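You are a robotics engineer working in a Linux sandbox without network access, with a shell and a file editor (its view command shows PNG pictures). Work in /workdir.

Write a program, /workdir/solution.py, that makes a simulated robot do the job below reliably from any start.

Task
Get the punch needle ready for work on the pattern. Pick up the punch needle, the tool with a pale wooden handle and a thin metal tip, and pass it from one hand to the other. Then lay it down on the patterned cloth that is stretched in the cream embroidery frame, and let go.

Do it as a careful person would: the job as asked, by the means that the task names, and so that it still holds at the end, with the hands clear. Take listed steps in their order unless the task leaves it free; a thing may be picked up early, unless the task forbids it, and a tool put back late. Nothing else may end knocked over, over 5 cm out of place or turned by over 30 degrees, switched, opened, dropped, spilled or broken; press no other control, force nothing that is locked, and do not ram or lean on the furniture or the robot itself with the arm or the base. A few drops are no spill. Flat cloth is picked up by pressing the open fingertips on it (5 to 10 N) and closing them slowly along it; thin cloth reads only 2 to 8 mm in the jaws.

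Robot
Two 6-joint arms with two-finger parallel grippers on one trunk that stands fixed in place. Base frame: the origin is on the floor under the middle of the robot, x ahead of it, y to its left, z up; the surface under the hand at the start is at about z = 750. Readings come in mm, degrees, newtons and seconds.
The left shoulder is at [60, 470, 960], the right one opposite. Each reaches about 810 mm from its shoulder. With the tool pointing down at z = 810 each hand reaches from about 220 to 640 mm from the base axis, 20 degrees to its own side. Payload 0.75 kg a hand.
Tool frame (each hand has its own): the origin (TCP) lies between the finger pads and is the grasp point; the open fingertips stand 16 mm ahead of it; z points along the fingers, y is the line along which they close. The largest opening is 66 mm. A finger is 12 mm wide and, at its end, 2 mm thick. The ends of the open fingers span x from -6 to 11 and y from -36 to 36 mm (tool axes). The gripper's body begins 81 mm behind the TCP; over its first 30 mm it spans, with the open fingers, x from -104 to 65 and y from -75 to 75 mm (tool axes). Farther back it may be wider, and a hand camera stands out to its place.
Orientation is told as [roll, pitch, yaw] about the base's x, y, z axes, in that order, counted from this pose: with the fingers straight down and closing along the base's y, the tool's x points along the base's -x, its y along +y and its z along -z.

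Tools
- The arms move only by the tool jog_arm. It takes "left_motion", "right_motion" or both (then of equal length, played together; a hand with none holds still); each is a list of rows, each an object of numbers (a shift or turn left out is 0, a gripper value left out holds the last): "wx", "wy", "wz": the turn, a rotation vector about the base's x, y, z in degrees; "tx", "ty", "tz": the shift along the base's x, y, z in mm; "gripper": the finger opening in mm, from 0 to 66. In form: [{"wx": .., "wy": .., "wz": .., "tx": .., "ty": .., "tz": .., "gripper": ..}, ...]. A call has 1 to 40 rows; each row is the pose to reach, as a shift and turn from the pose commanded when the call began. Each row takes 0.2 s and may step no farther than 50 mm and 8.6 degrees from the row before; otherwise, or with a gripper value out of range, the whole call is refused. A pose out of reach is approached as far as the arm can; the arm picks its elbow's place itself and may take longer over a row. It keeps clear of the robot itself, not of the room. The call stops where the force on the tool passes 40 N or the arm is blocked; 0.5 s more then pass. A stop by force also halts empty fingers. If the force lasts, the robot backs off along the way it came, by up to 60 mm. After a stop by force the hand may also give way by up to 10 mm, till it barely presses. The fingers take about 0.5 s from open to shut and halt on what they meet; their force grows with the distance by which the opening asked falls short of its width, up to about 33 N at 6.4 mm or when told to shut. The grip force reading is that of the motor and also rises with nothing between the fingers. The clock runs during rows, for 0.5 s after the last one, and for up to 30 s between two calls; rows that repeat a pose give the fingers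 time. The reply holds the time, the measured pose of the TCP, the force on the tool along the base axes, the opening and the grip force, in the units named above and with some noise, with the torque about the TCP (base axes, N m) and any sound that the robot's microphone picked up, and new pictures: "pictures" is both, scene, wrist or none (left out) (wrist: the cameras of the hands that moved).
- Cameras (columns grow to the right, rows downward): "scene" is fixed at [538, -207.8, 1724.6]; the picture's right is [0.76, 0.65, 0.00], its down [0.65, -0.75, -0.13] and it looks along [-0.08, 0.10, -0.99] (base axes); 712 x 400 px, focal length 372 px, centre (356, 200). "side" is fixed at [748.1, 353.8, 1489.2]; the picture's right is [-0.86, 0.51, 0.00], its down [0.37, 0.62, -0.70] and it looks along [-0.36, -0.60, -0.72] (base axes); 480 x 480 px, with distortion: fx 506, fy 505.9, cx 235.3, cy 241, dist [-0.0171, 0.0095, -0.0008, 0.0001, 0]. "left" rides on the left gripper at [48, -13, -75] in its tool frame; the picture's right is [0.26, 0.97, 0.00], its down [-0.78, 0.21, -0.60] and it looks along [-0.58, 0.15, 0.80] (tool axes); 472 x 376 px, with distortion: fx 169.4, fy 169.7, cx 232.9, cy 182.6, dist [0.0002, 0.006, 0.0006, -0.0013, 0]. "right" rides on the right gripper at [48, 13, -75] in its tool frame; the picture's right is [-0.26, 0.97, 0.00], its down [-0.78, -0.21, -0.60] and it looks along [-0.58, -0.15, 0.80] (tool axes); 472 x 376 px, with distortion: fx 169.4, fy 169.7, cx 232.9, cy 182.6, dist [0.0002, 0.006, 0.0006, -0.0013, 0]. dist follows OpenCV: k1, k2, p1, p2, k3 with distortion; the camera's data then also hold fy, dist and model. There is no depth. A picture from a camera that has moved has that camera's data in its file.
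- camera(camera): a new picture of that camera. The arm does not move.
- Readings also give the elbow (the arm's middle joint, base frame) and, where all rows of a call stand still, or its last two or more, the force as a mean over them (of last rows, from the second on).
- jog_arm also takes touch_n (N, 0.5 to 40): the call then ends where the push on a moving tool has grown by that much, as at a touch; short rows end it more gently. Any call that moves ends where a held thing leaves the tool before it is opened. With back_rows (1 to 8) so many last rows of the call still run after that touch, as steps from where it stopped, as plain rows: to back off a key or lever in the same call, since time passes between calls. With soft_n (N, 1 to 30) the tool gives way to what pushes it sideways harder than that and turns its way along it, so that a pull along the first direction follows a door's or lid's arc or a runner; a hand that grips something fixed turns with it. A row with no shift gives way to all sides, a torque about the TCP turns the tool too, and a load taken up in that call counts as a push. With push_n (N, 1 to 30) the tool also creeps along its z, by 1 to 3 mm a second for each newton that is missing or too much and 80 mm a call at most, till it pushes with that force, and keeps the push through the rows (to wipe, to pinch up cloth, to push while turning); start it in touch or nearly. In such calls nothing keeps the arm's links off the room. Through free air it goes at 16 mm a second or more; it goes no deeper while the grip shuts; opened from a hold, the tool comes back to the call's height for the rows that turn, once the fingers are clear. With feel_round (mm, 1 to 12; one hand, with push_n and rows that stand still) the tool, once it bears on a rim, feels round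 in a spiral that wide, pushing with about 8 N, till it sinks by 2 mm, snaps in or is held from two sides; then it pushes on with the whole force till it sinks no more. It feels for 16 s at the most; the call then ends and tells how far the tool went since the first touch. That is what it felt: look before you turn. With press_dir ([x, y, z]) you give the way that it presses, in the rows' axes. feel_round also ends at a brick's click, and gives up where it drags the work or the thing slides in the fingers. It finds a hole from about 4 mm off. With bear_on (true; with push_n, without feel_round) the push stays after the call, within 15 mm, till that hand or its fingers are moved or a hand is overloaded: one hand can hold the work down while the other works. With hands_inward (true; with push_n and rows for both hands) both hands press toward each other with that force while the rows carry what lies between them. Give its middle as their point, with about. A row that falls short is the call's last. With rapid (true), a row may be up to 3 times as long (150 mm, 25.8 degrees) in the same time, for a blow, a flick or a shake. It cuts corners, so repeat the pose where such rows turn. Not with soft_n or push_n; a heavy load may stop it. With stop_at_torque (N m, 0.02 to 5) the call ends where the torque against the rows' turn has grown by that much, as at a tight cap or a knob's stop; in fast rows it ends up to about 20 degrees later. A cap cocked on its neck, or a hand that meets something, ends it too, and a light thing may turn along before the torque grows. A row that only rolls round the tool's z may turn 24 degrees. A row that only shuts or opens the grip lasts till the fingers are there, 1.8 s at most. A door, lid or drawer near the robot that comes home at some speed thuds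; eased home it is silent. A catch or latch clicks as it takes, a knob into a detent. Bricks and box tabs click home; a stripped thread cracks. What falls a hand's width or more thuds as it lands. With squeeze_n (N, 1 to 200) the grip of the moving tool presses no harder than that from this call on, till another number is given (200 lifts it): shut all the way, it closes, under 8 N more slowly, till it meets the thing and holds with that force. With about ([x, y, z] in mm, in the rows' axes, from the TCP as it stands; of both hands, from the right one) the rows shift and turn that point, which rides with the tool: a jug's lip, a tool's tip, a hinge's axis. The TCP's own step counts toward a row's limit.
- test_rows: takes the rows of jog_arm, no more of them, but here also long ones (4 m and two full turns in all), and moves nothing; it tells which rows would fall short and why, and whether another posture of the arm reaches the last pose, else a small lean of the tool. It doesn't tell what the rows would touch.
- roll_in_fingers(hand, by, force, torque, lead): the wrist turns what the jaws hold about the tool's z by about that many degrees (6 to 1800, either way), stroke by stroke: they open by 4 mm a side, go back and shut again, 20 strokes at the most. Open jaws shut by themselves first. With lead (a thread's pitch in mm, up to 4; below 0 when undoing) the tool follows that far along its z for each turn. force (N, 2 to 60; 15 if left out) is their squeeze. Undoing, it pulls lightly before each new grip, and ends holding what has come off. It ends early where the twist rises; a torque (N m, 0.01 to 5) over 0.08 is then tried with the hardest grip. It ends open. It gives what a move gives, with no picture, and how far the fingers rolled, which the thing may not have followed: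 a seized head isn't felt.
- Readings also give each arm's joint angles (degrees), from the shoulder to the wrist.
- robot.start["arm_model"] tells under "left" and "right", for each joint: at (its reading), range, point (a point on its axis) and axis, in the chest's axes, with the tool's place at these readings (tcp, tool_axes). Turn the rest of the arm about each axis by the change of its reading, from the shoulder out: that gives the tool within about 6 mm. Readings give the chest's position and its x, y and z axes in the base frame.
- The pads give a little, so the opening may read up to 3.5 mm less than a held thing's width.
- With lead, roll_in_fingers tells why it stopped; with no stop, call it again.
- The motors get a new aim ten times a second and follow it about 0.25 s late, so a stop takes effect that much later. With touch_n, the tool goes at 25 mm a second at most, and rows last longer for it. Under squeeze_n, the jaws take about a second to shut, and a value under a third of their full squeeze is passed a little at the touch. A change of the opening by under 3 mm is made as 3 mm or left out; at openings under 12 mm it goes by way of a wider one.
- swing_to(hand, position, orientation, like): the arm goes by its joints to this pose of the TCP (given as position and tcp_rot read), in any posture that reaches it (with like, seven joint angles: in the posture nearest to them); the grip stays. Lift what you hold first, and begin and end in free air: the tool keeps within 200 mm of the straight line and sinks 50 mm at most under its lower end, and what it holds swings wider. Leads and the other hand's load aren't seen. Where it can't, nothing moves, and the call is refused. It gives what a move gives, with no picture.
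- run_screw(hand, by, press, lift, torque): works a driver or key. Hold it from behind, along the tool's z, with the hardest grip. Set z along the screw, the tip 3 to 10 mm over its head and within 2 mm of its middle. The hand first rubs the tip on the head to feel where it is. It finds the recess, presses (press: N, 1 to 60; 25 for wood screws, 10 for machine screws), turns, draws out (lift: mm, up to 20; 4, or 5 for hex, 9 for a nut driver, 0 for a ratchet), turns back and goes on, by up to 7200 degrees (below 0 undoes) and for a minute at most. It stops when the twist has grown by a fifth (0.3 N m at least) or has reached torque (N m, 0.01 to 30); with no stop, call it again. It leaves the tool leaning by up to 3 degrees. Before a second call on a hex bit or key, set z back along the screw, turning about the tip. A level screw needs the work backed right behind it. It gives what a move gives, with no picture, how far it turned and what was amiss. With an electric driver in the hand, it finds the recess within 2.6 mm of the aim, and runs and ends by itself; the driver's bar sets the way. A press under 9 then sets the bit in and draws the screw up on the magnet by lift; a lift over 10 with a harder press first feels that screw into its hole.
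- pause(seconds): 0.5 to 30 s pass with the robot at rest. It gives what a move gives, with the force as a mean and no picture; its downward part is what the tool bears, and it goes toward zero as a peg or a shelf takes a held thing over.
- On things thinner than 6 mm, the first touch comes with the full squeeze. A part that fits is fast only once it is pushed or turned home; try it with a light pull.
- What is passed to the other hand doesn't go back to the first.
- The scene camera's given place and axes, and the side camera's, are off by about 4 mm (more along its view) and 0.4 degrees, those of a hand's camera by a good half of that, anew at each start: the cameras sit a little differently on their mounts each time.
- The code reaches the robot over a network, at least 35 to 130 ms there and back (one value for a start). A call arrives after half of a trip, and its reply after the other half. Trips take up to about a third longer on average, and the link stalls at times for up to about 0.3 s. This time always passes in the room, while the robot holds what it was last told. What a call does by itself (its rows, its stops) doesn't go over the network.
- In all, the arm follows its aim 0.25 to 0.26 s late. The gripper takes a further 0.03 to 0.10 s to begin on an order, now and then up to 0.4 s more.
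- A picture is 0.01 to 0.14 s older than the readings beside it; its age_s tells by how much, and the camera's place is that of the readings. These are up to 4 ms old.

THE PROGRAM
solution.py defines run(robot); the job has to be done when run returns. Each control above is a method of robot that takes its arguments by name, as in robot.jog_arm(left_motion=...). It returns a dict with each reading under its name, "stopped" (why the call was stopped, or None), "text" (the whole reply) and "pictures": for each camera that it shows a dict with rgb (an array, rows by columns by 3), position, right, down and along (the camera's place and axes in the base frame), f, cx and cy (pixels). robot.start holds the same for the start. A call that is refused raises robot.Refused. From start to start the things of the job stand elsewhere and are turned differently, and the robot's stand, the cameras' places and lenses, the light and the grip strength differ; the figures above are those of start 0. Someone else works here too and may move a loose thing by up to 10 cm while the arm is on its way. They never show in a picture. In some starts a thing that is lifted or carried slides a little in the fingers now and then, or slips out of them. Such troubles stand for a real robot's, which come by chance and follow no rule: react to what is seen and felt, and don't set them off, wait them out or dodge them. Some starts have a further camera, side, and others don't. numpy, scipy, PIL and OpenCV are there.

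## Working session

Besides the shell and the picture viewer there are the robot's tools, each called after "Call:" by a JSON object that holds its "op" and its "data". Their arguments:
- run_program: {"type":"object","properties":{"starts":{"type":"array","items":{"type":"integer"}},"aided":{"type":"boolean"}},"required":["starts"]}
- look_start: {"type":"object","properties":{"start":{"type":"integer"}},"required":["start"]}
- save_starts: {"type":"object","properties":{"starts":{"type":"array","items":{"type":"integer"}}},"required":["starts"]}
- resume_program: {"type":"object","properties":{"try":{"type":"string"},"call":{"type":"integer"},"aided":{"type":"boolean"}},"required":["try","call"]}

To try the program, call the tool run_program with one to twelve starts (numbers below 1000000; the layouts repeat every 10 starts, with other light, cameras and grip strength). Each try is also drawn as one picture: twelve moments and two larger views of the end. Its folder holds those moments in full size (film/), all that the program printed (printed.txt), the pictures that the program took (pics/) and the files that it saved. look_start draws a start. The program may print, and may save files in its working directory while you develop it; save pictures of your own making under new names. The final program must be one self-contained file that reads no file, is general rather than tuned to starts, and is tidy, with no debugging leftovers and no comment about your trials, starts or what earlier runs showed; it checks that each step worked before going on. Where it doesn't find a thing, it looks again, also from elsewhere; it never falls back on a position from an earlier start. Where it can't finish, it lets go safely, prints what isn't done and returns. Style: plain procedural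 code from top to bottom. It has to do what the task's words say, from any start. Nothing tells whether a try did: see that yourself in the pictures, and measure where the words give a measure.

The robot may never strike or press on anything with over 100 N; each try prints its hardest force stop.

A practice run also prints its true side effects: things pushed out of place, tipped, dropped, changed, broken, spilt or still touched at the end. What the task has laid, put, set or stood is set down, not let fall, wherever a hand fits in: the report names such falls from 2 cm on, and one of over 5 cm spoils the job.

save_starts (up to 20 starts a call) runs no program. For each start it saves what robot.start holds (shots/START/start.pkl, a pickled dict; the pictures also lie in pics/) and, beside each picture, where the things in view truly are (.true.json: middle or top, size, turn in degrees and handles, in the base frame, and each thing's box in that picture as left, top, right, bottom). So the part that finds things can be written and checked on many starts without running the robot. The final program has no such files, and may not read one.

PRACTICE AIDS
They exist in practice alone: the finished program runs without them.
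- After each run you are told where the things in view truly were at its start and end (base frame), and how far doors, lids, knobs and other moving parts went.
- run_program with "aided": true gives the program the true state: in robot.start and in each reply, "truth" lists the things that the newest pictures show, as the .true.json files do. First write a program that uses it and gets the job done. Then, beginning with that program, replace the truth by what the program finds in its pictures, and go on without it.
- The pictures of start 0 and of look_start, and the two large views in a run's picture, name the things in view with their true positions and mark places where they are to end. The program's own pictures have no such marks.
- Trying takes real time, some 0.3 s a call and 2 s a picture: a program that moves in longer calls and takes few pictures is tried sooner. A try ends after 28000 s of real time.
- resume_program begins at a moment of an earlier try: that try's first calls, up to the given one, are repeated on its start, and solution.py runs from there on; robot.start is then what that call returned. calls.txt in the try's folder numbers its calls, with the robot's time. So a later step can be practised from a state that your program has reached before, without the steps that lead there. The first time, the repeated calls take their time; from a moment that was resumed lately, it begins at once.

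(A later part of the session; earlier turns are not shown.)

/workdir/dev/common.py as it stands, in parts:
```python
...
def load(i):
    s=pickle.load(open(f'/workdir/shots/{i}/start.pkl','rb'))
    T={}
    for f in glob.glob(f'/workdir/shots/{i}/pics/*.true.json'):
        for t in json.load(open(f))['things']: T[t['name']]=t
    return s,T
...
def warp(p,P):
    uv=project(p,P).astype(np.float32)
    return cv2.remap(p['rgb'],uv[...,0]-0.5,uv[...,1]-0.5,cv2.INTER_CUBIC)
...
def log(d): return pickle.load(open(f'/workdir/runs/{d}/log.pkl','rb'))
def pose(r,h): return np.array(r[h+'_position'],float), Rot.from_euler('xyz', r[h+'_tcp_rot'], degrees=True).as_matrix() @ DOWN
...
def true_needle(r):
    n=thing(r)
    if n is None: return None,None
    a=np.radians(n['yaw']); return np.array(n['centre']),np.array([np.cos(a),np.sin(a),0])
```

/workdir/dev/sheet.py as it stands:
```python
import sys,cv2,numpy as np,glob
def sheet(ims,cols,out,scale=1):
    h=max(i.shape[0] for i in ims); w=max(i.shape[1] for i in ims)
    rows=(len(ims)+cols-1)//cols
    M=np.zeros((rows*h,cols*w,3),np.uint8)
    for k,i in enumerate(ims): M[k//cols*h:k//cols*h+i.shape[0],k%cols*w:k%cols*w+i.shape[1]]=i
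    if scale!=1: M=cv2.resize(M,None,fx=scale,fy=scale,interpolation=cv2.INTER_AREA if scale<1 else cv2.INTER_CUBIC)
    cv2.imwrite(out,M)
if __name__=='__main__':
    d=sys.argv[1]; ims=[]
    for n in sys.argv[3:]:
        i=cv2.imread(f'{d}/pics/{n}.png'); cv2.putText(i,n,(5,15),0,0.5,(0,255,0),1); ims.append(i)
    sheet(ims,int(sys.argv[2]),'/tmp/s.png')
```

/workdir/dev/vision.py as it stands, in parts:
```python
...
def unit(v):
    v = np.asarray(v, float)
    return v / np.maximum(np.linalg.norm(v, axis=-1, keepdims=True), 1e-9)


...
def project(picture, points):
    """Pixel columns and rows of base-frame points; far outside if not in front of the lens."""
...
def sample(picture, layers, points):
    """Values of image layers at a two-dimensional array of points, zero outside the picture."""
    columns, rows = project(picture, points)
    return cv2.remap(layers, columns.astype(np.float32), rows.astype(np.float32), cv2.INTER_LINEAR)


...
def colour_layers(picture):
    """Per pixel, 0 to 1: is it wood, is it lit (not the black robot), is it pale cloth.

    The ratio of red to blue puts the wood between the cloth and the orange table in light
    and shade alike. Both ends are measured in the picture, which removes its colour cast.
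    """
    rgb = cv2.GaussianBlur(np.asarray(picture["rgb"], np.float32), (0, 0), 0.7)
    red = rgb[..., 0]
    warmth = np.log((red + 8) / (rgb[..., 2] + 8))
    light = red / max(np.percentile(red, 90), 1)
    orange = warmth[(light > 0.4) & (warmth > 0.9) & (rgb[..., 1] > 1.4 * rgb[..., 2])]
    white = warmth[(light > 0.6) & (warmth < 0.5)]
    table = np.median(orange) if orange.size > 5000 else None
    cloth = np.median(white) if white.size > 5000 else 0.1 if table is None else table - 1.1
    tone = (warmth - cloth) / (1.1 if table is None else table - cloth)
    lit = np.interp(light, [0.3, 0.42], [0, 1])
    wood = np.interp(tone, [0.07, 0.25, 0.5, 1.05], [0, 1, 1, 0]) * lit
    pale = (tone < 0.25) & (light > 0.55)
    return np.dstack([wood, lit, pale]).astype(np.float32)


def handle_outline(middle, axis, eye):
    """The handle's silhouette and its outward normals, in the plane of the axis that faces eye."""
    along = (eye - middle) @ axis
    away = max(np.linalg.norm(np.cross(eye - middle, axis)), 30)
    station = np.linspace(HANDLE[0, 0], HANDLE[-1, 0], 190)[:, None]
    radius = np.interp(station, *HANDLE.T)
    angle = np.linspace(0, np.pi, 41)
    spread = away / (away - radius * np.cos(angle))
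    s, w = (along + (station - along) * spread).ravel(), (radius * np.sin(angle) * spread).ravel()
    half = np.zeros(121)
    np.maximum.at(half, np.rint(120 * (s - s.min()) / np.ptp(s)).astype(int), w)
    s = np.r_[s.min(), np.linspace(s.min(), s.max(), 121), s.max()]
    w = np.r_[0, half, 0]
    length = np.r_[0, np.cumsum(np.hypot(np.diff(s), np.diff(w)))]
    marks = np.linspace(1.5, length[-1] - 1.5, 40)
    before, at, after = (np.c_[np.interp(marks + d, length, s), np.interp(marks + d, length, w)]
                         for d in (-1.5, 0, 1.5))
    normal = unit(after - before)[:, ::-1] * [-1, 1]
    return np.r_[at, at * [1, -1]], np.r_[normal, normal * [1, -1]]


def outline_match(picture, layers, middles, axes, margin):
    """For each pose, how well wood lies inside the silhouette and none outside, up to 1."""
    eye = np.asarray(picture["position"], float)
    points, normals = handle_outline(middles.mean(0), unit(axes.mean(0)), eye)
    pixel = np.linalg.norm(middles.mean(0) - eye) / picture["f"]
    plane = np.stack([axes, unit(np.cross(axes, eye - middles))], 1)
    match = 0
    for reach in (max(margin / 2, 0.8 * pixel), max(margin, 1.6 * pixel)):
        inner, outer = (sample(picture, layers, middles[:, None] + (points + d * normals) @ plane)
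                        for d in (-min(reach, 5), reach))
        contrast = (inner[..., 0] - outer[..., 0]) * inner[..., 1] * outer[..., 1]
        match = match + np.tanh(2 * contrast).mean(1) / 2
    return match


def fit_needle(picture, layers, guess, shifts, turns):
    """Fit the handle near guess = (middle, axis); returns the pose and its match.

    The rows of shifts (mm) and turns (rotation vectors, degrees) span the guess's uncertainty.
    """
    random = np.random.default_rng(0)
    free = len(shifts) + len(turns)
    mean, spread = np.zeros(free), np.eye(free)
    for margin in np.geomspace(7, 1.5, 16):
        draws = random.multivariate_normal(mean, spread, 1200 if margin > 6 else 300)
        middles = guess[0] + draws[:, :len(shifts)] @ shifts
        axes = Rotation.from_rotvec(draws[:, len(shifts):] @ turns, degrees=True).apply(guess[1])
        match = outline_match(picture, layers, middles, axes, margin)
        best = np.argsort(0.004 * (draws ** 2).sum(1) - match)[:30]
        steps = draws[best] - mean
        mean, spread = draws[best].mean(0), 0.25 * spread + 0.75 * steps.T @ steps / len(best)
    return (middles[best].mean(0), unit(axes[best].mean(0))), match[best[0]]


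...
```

```bash
cd /workdir/dev; cat >> common.py <<'EOF'
def overlay(V,p,pose,col=(0,255,0),im=None,z=2):
    if im is None: im=cv2.resize(p['rgb'][...,::-1],None,fx=z,fy=z,interpolation=cv2.INTER_CUBIC)
    eye=np.asarray(p['position'],float); pts,_=V.handle_outline(*pose,eye)
    P=pose[0]+pts@np.stack([pose[1],V.unit(np.cross(pose[1],eye-pose[0]))])
    for q in project(p,P): cv2.circle(im,(int(q[0]*z),int(q[1]*z)),1,col,-1)
    return im
EOF
cat > t_wrist.py <<'EOF'
from common import *
import vision as V, time, sys
rng=np.random.default_rng(1)
for s in map(int,sys.argv[1:]):
    L=log(f'003_start{s}'); out=f'{s:2d} '
    for k,h in [(1,'left'),(2,'left'),(3,'left'),(4,'left'),(9,'left'),(10,'right'),(11,'right'),(12,'right'),(13,'right'),(19,'right'),(30,'right')]:
        r=L[k][2]; c,u=true_needle(r); c=c-15*u; p=r['pictures'][h]; lay=V.colour_layers(p); P,R=pose(r,h)
        F=[V.fit_needle(p,lay,(c+rng.normal(0,6,3),V.unit(u+rng.normal(0,0.08,3))),np.eye(3)*8,R.T[1:]*7) for _ in range(4)]
        b=max(F,key=lambda f:f[1]); sp=max(np.linalg.norm(f[0][0]-b[0][0]) for f in F)
        e=(b[0][0]-c)@R; a=np.degrees((b[0][1]-u)@R)[1:]*np.sign(u@R[:,0])
        out+='%d:[%3.0f %3.0f %3.0f|%2.0f %2.0f] %.2f s%.0f  '%(k,*e,*a,b[1],sp)
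        if k==9: out+='\n   '
    print(out)
EOF
export OMP_NUM_THREADS=1; time (python3 t_wrist.py 0 1 3 4 5 6 > /tmp/a & python3 t_wrist.py 7 8 9 12 16 14 >/tmp/b; wait); cat /tmp/a /tmp/b
```

```text
 0 1:[  4   4  -4|-2 -4] 0.71 s2  2:[  2   2  -0|-2 -3] 0.68 s1  3:[  2   1  -0|-2 -2] 0.64 s1  4:[  1   1   2|-2 -2] 0.57 s0  9:[  1   1   1|-1 -3] 0.42 s1  
   10:[ -4   6  -9|-3  3] 0.50 s2  11:[ -5   6  -8|-2  2] 0.56 s1  12:[ -3   6  -8|-3  5] 0.54 s0  13:[ -3   5  -6|-2  5] 0.48 s0  19:[  3   3  -3|-3  0] 0.50 s2  30:[  3   8  -8|-2 -8] 0.88 s1  
 1 1:[ -4  -4  -8| 1  1] 0.74 s1  2:[ -3  -3  -5| 0  2] 0.67 s0  3:[ -2  -3  -4| 0  3] 0.66 s0  4:[ -1  -3  -3|-0  3] 0.60 s1  9:[ -1  -3  -5| 0  0] 0.34 s4  
   10:[  8  -2   2|-3  0] 0.45 s2  11:[  8  -2   0|-4 -1] 0.39 s2  12:[  7  -2   4|-3 -3] 0.36 s20  13:[  4  -1   9|-5  5] 0.34 s12  19:[  7  -4  20| 2 -30] 0.55 s19  30:[ -0  -4 -11|-1 -12] 0.65 s9  
 3 1:[  5  -8  -8|-1 -1] 0.82 s2  2:[  7  -4  -6|-2  2] 0.77 s1  3:[  7  -2  -5|-2  2] 0.74 s21  4:[  7  -1  -4|-2  4] 0.65 s19  9:[  7  -2  -4|-1  1] 0.39 s2  
   10:[ -8   5  -4| 1 -2] 0.58 s5  11:[ -6   4   2|-1  5] 0.52 s4  12:[ -5   4   1|-1  5] 0.49 s0  13:[ -4   5   2|-1  1] 0.46 s1  19:[  2   5   5| 0  5] 0.71 s2  30:[ -0  10  -5| 1 -7] 0.88 s1  
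 4 1:[ -9  -3  -6| 1 -2] 0.80 s2  2:[ -7  -5  -5| 1 -2] 0.78 s0  3:[ -7  -6  -3| 1 -0] 0.78 s1  4:[ -6  -7  -2| 2  1] 0.76 s0  9:[ -6  -5   1| 2  0] 0.51 s2  
   10:[  3   8  -4| 5  2] 0.53 s4  11:[  3   8  -7| 5 -5] 0.46 s4  12:[ -1   7  -1| 4 -3] 0.37 s3  13:[  1   7  -2| 3  2] 0.37 s11  19:[  3   4   4| 1  6] 0.46 s1  30:[  4   6  -7| 4 -8] 0.85 s3  
 5 1:[ -1   3  -0| 1 -3] 0.85 s2  2:[ -1   3   1| 1 -3] 0.81 s1  3:[ -0   2   2| 1 -1] 0.78 s0  4:[ -0   2   2| 1 -1] 0.71 s0  9:[ -1   2   3| 1 -2] 0.51 s1  
   10:[ -3   5  -3|-2  6] 0.44 s1  11:[ -3   4  -2|-1  5] 0.51 s2  12:[ -1   3  -3|-2  5] 0.38 s3  13:[ -2   4  -2|-3  5] 0.36 s1  19:[  3   2  -1|-1  3] 0.47 s2  30:[  3   7  -7|-2 -13] 0.82 s0  
 6 1:[ -2   5  -3|-2 -4] 0.82 s2  2:[ -2   2  -2|-2 -2] 0.79 s1  3:[ -2   2  -1|-1 -1] 0.78 s1  4:[ -2   1   1|-1 -0] 0.73 s1  9:[ -2   2   1|-1 -2] 0.49 s0  
   10:[  5   5  -2|-1  4] 0.46 s2  11:[  5   5  -1|-0  6] 0.42 s19  12:[  2   3   3|-4  7] 0.35 s14  13:[ -9   3  13|-3  9] 0.31 s4  19:[  4   0   2|-0  6] 0.48 s0  30:[  5   0  -7| 1 -10] 0.88 s2  
 7 1:[ -4  -3  -4|-1 -4] 0.79 s1  2:[ -2  -3  -1|-1 -2] 0.77 s0  3:[ -2  -3  -1|-0 -0] 0.73 s0  4:[ -2  -3   0|-1  1] 0.60 s0  9:[ -2  -2   3| 0  1] 0.43 s0  
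   10:[ -2   6 -10|-1  6] 0.49 s1  11:[ -1   7 -10|-1  3] 0.52 s0  12:[ -2   7  -6|-2  8] 0.51 s1  13:[ -0   6  -6|-2  2] 0.40 s1  19:[  4   2  -4| 1  3] 0.46 s4  30:[  3   5  -9| 1 -8] 0.90 s1  
 8 1:[ 10  -6   4| 2 -7] 0.75 s2  2:[  6  -4   6| 2 -6] 0.67 s0  3:[  4  -3   7| 2 -5] 0.65 s1  4:[  2  -2   8| 2 -5] 0.56 s1  9:[  3  -2   7| 2 -6] 0.44 s6  
   10:[ -5   7  -4| 3  5] 0.50 s2  11:[ -6   6  -5| 4  3] 0.51 s0  12:[ -5   5  -5| 3  3] 0.43 s7  13:[ -5   5  -4| 3  3] 0.36 s5  19:[ -1  -0  -1| 4  0] 0.47 s0  30:[  2   4  -9| 5 -16] 0.71 s2  
 9 1:[  5  -2  -7|-6 -1] 0.76 s1  2:[  7   4  -4|-6 -1] 0.68 s1  3:[  6   6  -2|-6 -0] 0.65 s0  4:[  4   9   3|-5  2] 0.57 s3  9:[  6   4  -3|-4 -2] 0.56 s0  
   10:[  9  -9   8| 0  7] 0.53 s6  11:[ 10  -6   7| 1 -3] 0.58 s2  12:[ 11  -5   5| 1 -1] 0.51 s0  13:[ 11  -5   7| 0  1] 0.49 s1  19:[  1   1   7|-2 -2] 0.52 s0  30:[ -3  -2  -3|-1 -6] 0.89 s1  
12 1:[ -8   4  -3| 6  1] 0.81 s3  2:[ -5   1  -1| 6  3] 0.73 s0  3:[ -4   1   0| 7  4] 0.70 s1  4:[ -2  -1   1| 8  5] 0.56 s22  9:[ -2   4   1|-2  5] 0.34 s22  
   10:[ 14   4  19|-4 -21] 0.26 s24  11:[  6  -0   2|-0 -2] 0.42 s4  12:[  6   0   3|-1 -5] 0.40 s2  13:[  4  -1   5|-2 -3] 0.36 s10  19:[ -0  -4   7|-4  5] 0.57 s2  30:[  6  -6  -8|-1 -13] 0.78 s6  
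16 1:[ -1   3  -3|-1 -4] 0.79 s3  2:[ -2   1  -0|-1 -2] 0.74 s0  3:[ -2   0   1|-1 -1] 0.70 s1  4:[ -2  -0   1|-2 -1] 0.64 s0  9:[ -2   0   2|-1 -2] 0.50 s0  
   10:[  2   5   1| 1  3] 0.43 s4  11:[  1   4  -0|-1  0] 0.40 s13  12:[ -8   3   9|-4 -1] 0.34 s4  13:[ -6   3  10|-4  7] 0.31 s8  19:[  2   1  -1| 2 -2] 0.46 s1  30:[  3   1 -12| 2 -17] 0.70 s1  
14 1:[-12  -0  -5| 2 -1] 0.86 s1  2:[-10  -3  -3| 2  0] 0.84 s1  3:[-10  -4  -3| 2  1] 0.81 s1  4:[ -8  -5  -3| 2  1] 0.76 s0  9:[-10  -3   0| 2 -0] 0.46 s1  
   10:[ -1   2  -3| 0  3] 0.52 s3  11:[ -2   3  -3| 1  1] 0.53 s2  12:[ -1   3  -4|-2  7] 0.50 s2  13:[ -1   1  -2| 1  5] 0.42 s3  19:[ -0  -1   1| 3 -4] 0.51 s4  30:[  0  -1  -7| 3 -9] 0.90 s2  
real	0m40.078s
user	1m13.917s
sys	0m0.297s
```

```bash
cd /workdir/dev; cat > t_over.py <<'EOF'
from common import *
from sheet import sheet
import vision as V, sys
rng=np.random.default_rng(1); A=[];B=[]
for spec in sys.argv[1:]:
    s,k=map(int,spec.split(':')); h='left' if k<10 else 'right'
    r=log(f'003_start{s}')[k][2]; c,u=true_needle(r); c=c-15*u; p=r['pictures'][h]; lay=V.colour_layers(p); P,R=pose(r,h)
    F=[V.fit_needle(p,lay,(c+rng.normal(0,6,3),V.unit(u+rng.normal(0,0.08,3))),np.eye(3)*8,R.T[1:]*7) for _ in range(4)]
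    b=max(F,key=lambda f:f[1])
    A.append(overlay(V,p,b[0])[:430,280:620])
    q=dict(p); q['rgb']=(np.dstack([lay[...,0],lay[...,0],np.maximum(lay[...,0],0.5*(1-lay[...,1]))])*255).astype(np.uint8)
    B.append(overlay(V,q,b[0],(0,0,255))[:430,280:620])
sheet(A+B,len(A),'/tmp/s.png',0.85)
EOF
python3 t_over.py 1:12 16:12 12:10 1:19 16:30
```

```text
(no output)
```

View /tmp/s.png

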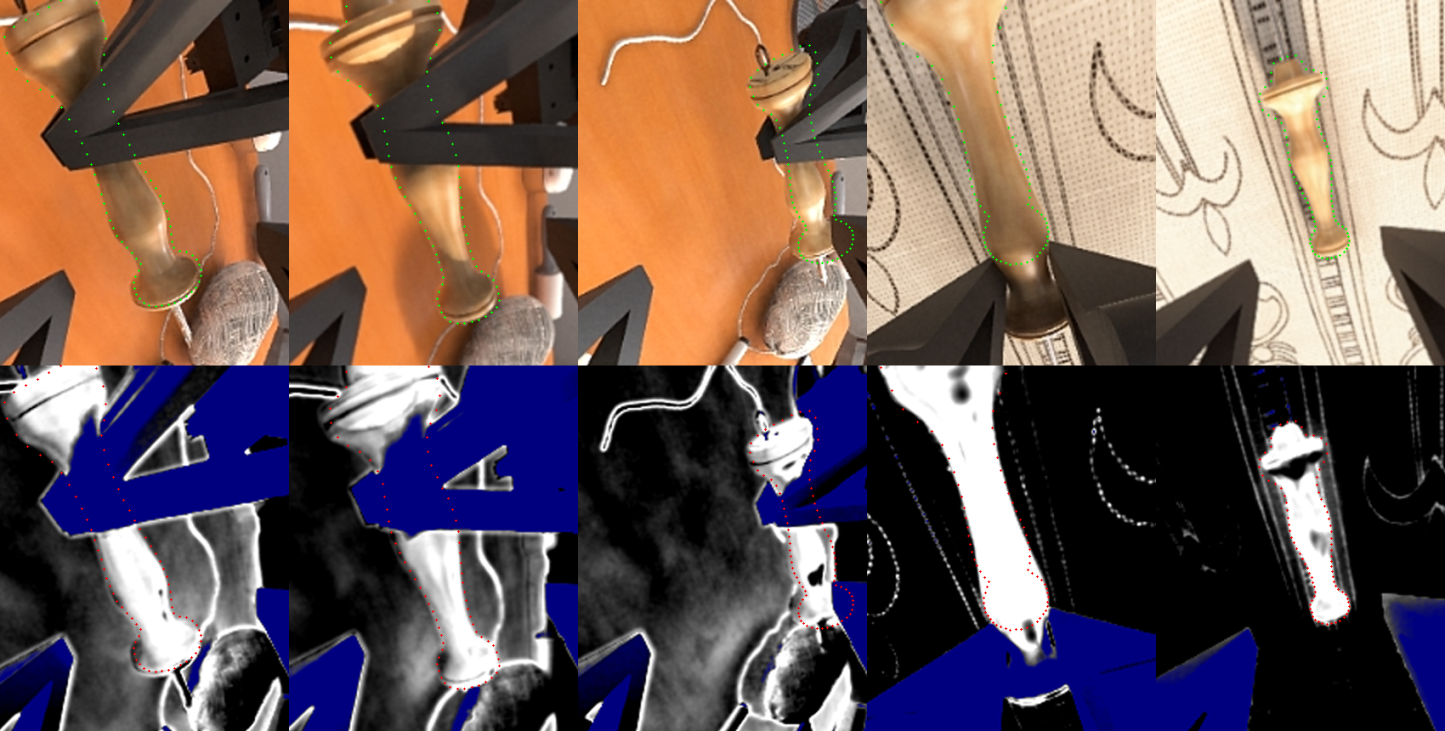

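```bash
cd /workdir/dev; python3 - <<'EOF'
from common import *
import vision as V
for s in [0,1,3,4,5,6,7,8,9,12,16,14]:
    L=log(f'003_start{s}')
    o=[]
    for k,h in [(8,'left'),(9,'left'),(10,'left'),(13,'left'),(15,'right'),(16,'right'),(17,'right'),(19,'right')]:
        r=L[k][2]; p,R=pose(r,h); c,u=true_needle(r); o.append(str(((c-p)@R).round().astype(int)))
    print(s,true_needle(L[4][2])[0]-true_needle(L[0][2])[0],' '.join(o))
for i in [4,6,8,17]:
    s,T=load(i); p=s['pictures']['scene']; x=np.arange(250,600.); P=np.c_[x,x*0+30,x*0+750][None]
    im=warp(p,P)[0].astype(float); ok=(im[:,1]>1.5*im[:,2])&(im[:,0]>90)
    print(i,'table edge',x[np.argmax(np.convolve(ok,np.ones(10),'valid')==10)],T['stretched cloth']['top'])
s,T=load(20); p=s['pictures']['scene']; c=np.array(T['stretched cloth']['top'])
X,Y=np.meshgrid(np.arange(300,-300,-1.),np.arange(500,-300,-1.),indexing='ij')
im=warp(p,np.dstack([X+c[0],Y+c[1],X*0+810]))[...,::-1].copy()
for d in (150,200,250): cv2.rectangle(im,(500-d,300-d),(500+d,300+d),(255,0,0),1)
cv2.imwrite('/tmp/s.png',im)
EOF
python3 - <<'EOF'
s=open('/workdir/dev/vision.py').read()
a=s.index('def outline_match'); b=s.index('def fit_needle')
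s=s[:a]+'''def outline_match(picture, layers, middles, axes, margin):
    """For each pose, the evidence that wood ends at its silhouette: 1 if so all round.

    Stretches count by their length in the picture; hidden ones count neither way.
    """
    eye = np.asarray(picture["position"], float)
    points, normals = handle_outline(middles.mean(0), unit(axes.mean(0)), eye)
    pixel = np.linalg.norm(middles.mean(0) - eye) / picture["f"]
    plane = np.stack([axes, unit(np.cross(axes, eye - middles))], 1)
    length = np.hypot(*np.gradient(project(picture, middles[:, None] + points @ plane), axis=2))
    length = np.minimum(length, 8 / pixel)
    evidence = 0
    for reach in (max(margin / 2, 0.8 * pixel), max(margin, 1.6 * pixel)):
        inner, outer = (sample(picture, layers, middles[:, None] + (points + d * normals) @ plane)
                        for d in (-min(reach, 5), reach))
        step = np.tanh(2.5 * (inner[..., 0] - outer[..., 0]))
        evidence = evidence + (step - 0.25) / 1.5 * inner[..., 1] * outer[..., 1]
    return (evidence * length).sum(1) / length.sum(1).mean()


'''+s[b:]
s=s.replace("return np.r_[at, at * [1, -1]], np.r_[normal, normal * [1, -1]]","return np.r_[at, at[::-1] * [1, -1]], np.r_[normal, normal[::-1] * [1, -1]]")
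s=s.replace("[0.07, 0.25, 0.5, 1.05]","[0.03, 0.38, 0.5, 1.1]")
open('/workdir/dev/vision.py','w').write(s)
EOF
cat > t_wrist.py <<'EOF'
from common import *
import vision as V, time, sys
from multiprocessing import Pool
K=[(1,'left'),(2,'left'),(3,'left'),(9,'left'),(10,'right'),(11,'right'),(12,'right'),(19,'right'),(30,'right')]
def one(s):
    rng=np.random.default_rng(1); cv2.setNumThreads(1)
    L=log(f'003_start{s}'); out=f'{s:2d} '
    for k,h in K:
        r=L[k][2]; c,u=true_needle(r); c=c-15*u; p=r['pictures'][h]; lay=V.colour_layers(p); P,R=pose(r,h)
        F=[V.fit_needle(p,lay,(c+rng.normal(0,6,3),V.unit(u+rng.normal(0,0.08,3))),np.eye(3)*8,R.T[1:]*7) for _ in range(4)]
        b=max(F,key=lambda f:f[1]); sp=max(np.linalg.norm(f[0][0]-b[0][0]) for f in F)
        e=(b[0][0]-c)@R; a=np.degrees((b[0][1]-u)@R)[2]*np.sign(u@R[:,0])
        out+='[%d %d %d|%d] %.2f s%d  '%(*e.round(),round(a),b[1],round(sp))
    return out
print(K); print('\n'.join(Pool(2).map(one,[0,1,3,4,5,6,7,8,9,12,16,14])))
EOF
export OMP_NUM_THREADS=1; python3 t_wrist.py
```

```text
0 [0. 0. 0.] [-1 -1  4] [-2 -2  4] [-7  1  2] [-7  0  2] [37 -2  4] [37 -2  4] [31  0 -1] [31  0 -1]
1 [0. 0. 0.] [-31   4  10] [-31   3   9] [-28  -1  12] [-28  -1  12] [3 3 4] [3 3 4] [11  1 11] [12  2 11]
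3 [0. 0. 0.] [-36  -2   2] [-36   0   1] [-21   3   7] [-21   5   7] [ 3 -3  6] [ 3 -2  6] [-1 -4  3] [-2 -5  4]
4 [0. 0. 0.] [0 5 2] [-1  4  2] [-11  -3  -1] [-11  -2  -1] [37 -4  2] [37 -3  1] [36 -2  0] [36 -1  0]
5 [0. 0. 0.] [-3 -1  0] [-3 -2  0] [-8 -1 -2] [-7 -1 -2] [36  0  3] [36  0  5] [31  1  1] [31  1  1]
6 [0. 0. 0.] [-3  1  0] [-3  0  1] [-10   1  -4] [-11   0  -4] [37  0  4] [37  0  4] [36  2  3] [37  2  3]
7 [0. 0. 0.] [-3  5  1] [-3  4  2] [-7 -5  0] [-7 -5  1] [37 -4  4] [37 -4  3] [34 -1  2] [34 -2  2]
8 [0. 0. 0.] [1 0 3] [ 0 -1  3] [-3  2 -1] [-2  3 -1] [39 -5  3] [39 -5  2] [35 -1 -2] [35 -1 -1]
9 [0. 0. 0.] [ 1 -6  5] [ 2 -4  6] [29  5 14] [29  5 14] [31  3  5] [30  3  4] [41 -2  8] [41 -2  8]
12 [0. 0. 0.] [-30   3  -1] [-29   3   0] [-44   0 -12] [-45   0 -11] [5 3 4] [5 2 4] [8 3 7] [8 3 7]
16 [0. 0. 0.] [-4  1  1] [-3  1  2] [-11   0  -4] [-11   1  -3] [36 -1  3] [36  0  3] [37  1  3] [36  1  2]
14 [0. 0. 0.] [-3  1  2] [-4  0  2] [-14  -7  -2] [-14  -7  -2] [41 -3  8] [41 -4  9] [40 -2  7] [41 -2  7]
4 table edge 346.0 [553.0, -264.0, 810.0]
6 table edge 292.0 [503.0, -314.0, 810.0]
8 table edge 396.0 [603.0, -265.0, 810.0]
17 table edge 291.0 [503.0, -264.0, 810.0]
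[(1, 'left'), (2, 'left'), (3, 'left'), (9, 'left'), (10, 'right'), (11, 'right'), (12, 'right'), (19, 'right'), (30, 'right')]
 0 [5 3 -7|-4] 0.63 s1  [2 2 0|-2] 0.61 s0  [1 1 0|-2] 0.52 s2  [2 2 1|-4] 0.35 s12  [-4 6 -10|2] 0.43 s3  [-4 6 -8|5] 0.50 s2  [-3 6 -8|4] 0.49 s2  [3 3 -3|0] 0.54 s0  [3 8 -6|-3] 0.86 s1  
 1 [-2 -5 -13|-1] 0.72 s0  [-2 -3 -6|2] 0.65 s1  [-1 -3 -5|2] 0.63 s0  [-1 -8 -5|5] 0.31 s5  [9 -2 0|-2] 0.37 s1  [8 -2 0|-1] 0.32 s2  [7 -1 2|1] 0.28 s2  [0 -1 1|5] 0.51 s1  [0 -4 -11|-7] 0.52 s4  
 3 [5 -8 -10|-2] 0.80 s1  [7 -4 -7|1] 0.76 s0  [7 -2 -6|1] 0.73 s0  [7 -2 -6|-2] 0.36 s0  [-8 5 -2|2] 0.55 s1  [-6 5 1|5] 0.49 s4  [-5 4 1|4] 0.46 s0  [1 6 4|2] 0.73 s0  [0 10 -4|-3] 0.79 s1  
 4 [-7 -3 -10|-5] 0.78 s1  [-6 -5 -6|-2] 0.77 s0  [-6 -6 -4|-1] 0.77 s0  [-6 -6 -1|-2] 0.44 s0  [3 8 -6|0] 0.47 s0  [3 8 -5|0] 0.38 s3  [4 7 -2|9] 0.28 s3  [4 4 -1|-3] 0.44 s0  [3 5 -3|-6] 0.80 s2  
 5 [0 3 -4|-5] 0.85 s1  [0 2 0|-3] 0.82 s0  [0 2 0|-2] 0.78 s0  [0 2 2|-3] 0.46 s0  [-2 6 -5|3] 0.35 s0  [-3 4 -3|3] 0.44 s1  [-1 3 -4|3] 0.32 s1  [4 2 0|2] 0.51 s0  [3 7 -3|-9] 0.75 s2  
 6 [-1 5 -6|-4] 0.82 s1  [-1 2 -3|-3] 0.79 s0  [-2 2 -1|-1] 0.78 s1  [-2 2 0|-2] 0.45 s0  [4 5 -5|-3] 0.36 s1  [5 5 -4|2] 0.33 s0  [4 5 -1|7] 0.24 s0  [6 1 -1|2] 0.44 s1  [6 0 -4|-9] 0.82 s2  
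 7 [-3 -3 -7|-5] 0.77 s1  [-2 -3 -3|-3] 0.75 s0  [-2 -3 -1|-1] 0.71 s0  [-2 -2 2|0] 0.36 s5  [-1 6 -11|4] 0.43 s0  [-1 7 -11|3] 0.46 s0  [-2 7 -7|7] 0.44 s3  [4 2 -4|3] 0.49 s0  [3 5 -7|-4] 0.81 s2  
 8 [11 -6 2|-8] 0.72 s0  [6 -4 4|-6] 0.64 s0  [5 -3 5|-6] 0.61 s0  [3 -2 7|-6] 0.41 s9  [-5 7 -7|-3] 0.43 s1  [-6 6 -5|3] 0.46 s0  [-5 3 -1|4] 0.29 s2  [-1 0 -1|-1] 0.54 s0  [2 3 -5|-14] 0.72 s3  
 9 [6 -2 -8|-2] 0.74 s1  [7 4 -5|-1] 0.63 s1  [7 5 -4|-1] 0.60 s0  [7 4 -3|-2] 0.51 s0  [9 -8 3|5] 0.50 s5  [10 -6 7|3] 0.55 s4  [11 -4 5|-2] 0.45 s0  [2 1 5|-4] 0.50 s0  [-3 -2 0|-2] 0.82 s2  
12 [-7 3 -7|-1] 0.81 s0  [-5 1 -2|2] 0.72 s1  [-3 1 -1|3] 0.68 s0  [-2 -1 1|1] 0.32 s20  [11 5 1|0] 0.19 s4  [7 0 0|-3] 0.35 s1  [6 0 3|-6] 0.36 s1  [2 -3 0|-6] 0.57 s1  [7 -7 0|3] 0.70 s8  
16 [0 3 -6|-5] 0.76 s1  [-1 1 -2|-3] 0.72 s0  [-1 0 -1|-2] 0.67 s0  [-2 0 2|-3] 0.45 s0  [3 5 0|2] 0.33 s3  [2 4 2|12] 0.35 s1  [2 5 1|6] 0.26 s0  [2 1 -1|-2] 0.49 s0  [2 1 -9|-14] 0.58 s1  
14 [-12 0 -6|-2] 0.87 s1  [-10 -3 -4|0] 0.83 s0  [-9 -4 -3|1] 0.80 s0  [-8 -4 -3|-4] 0.44 s1  [-1 2 -3|3] 0.46 s4  [-2 3 -4|3] 0.47 s1  [-1 3 -3|6] 0.44 s3  [0 -1 2|-2] 0.54 s2  [1 -1 -4|-4] 0.84 s1  
```

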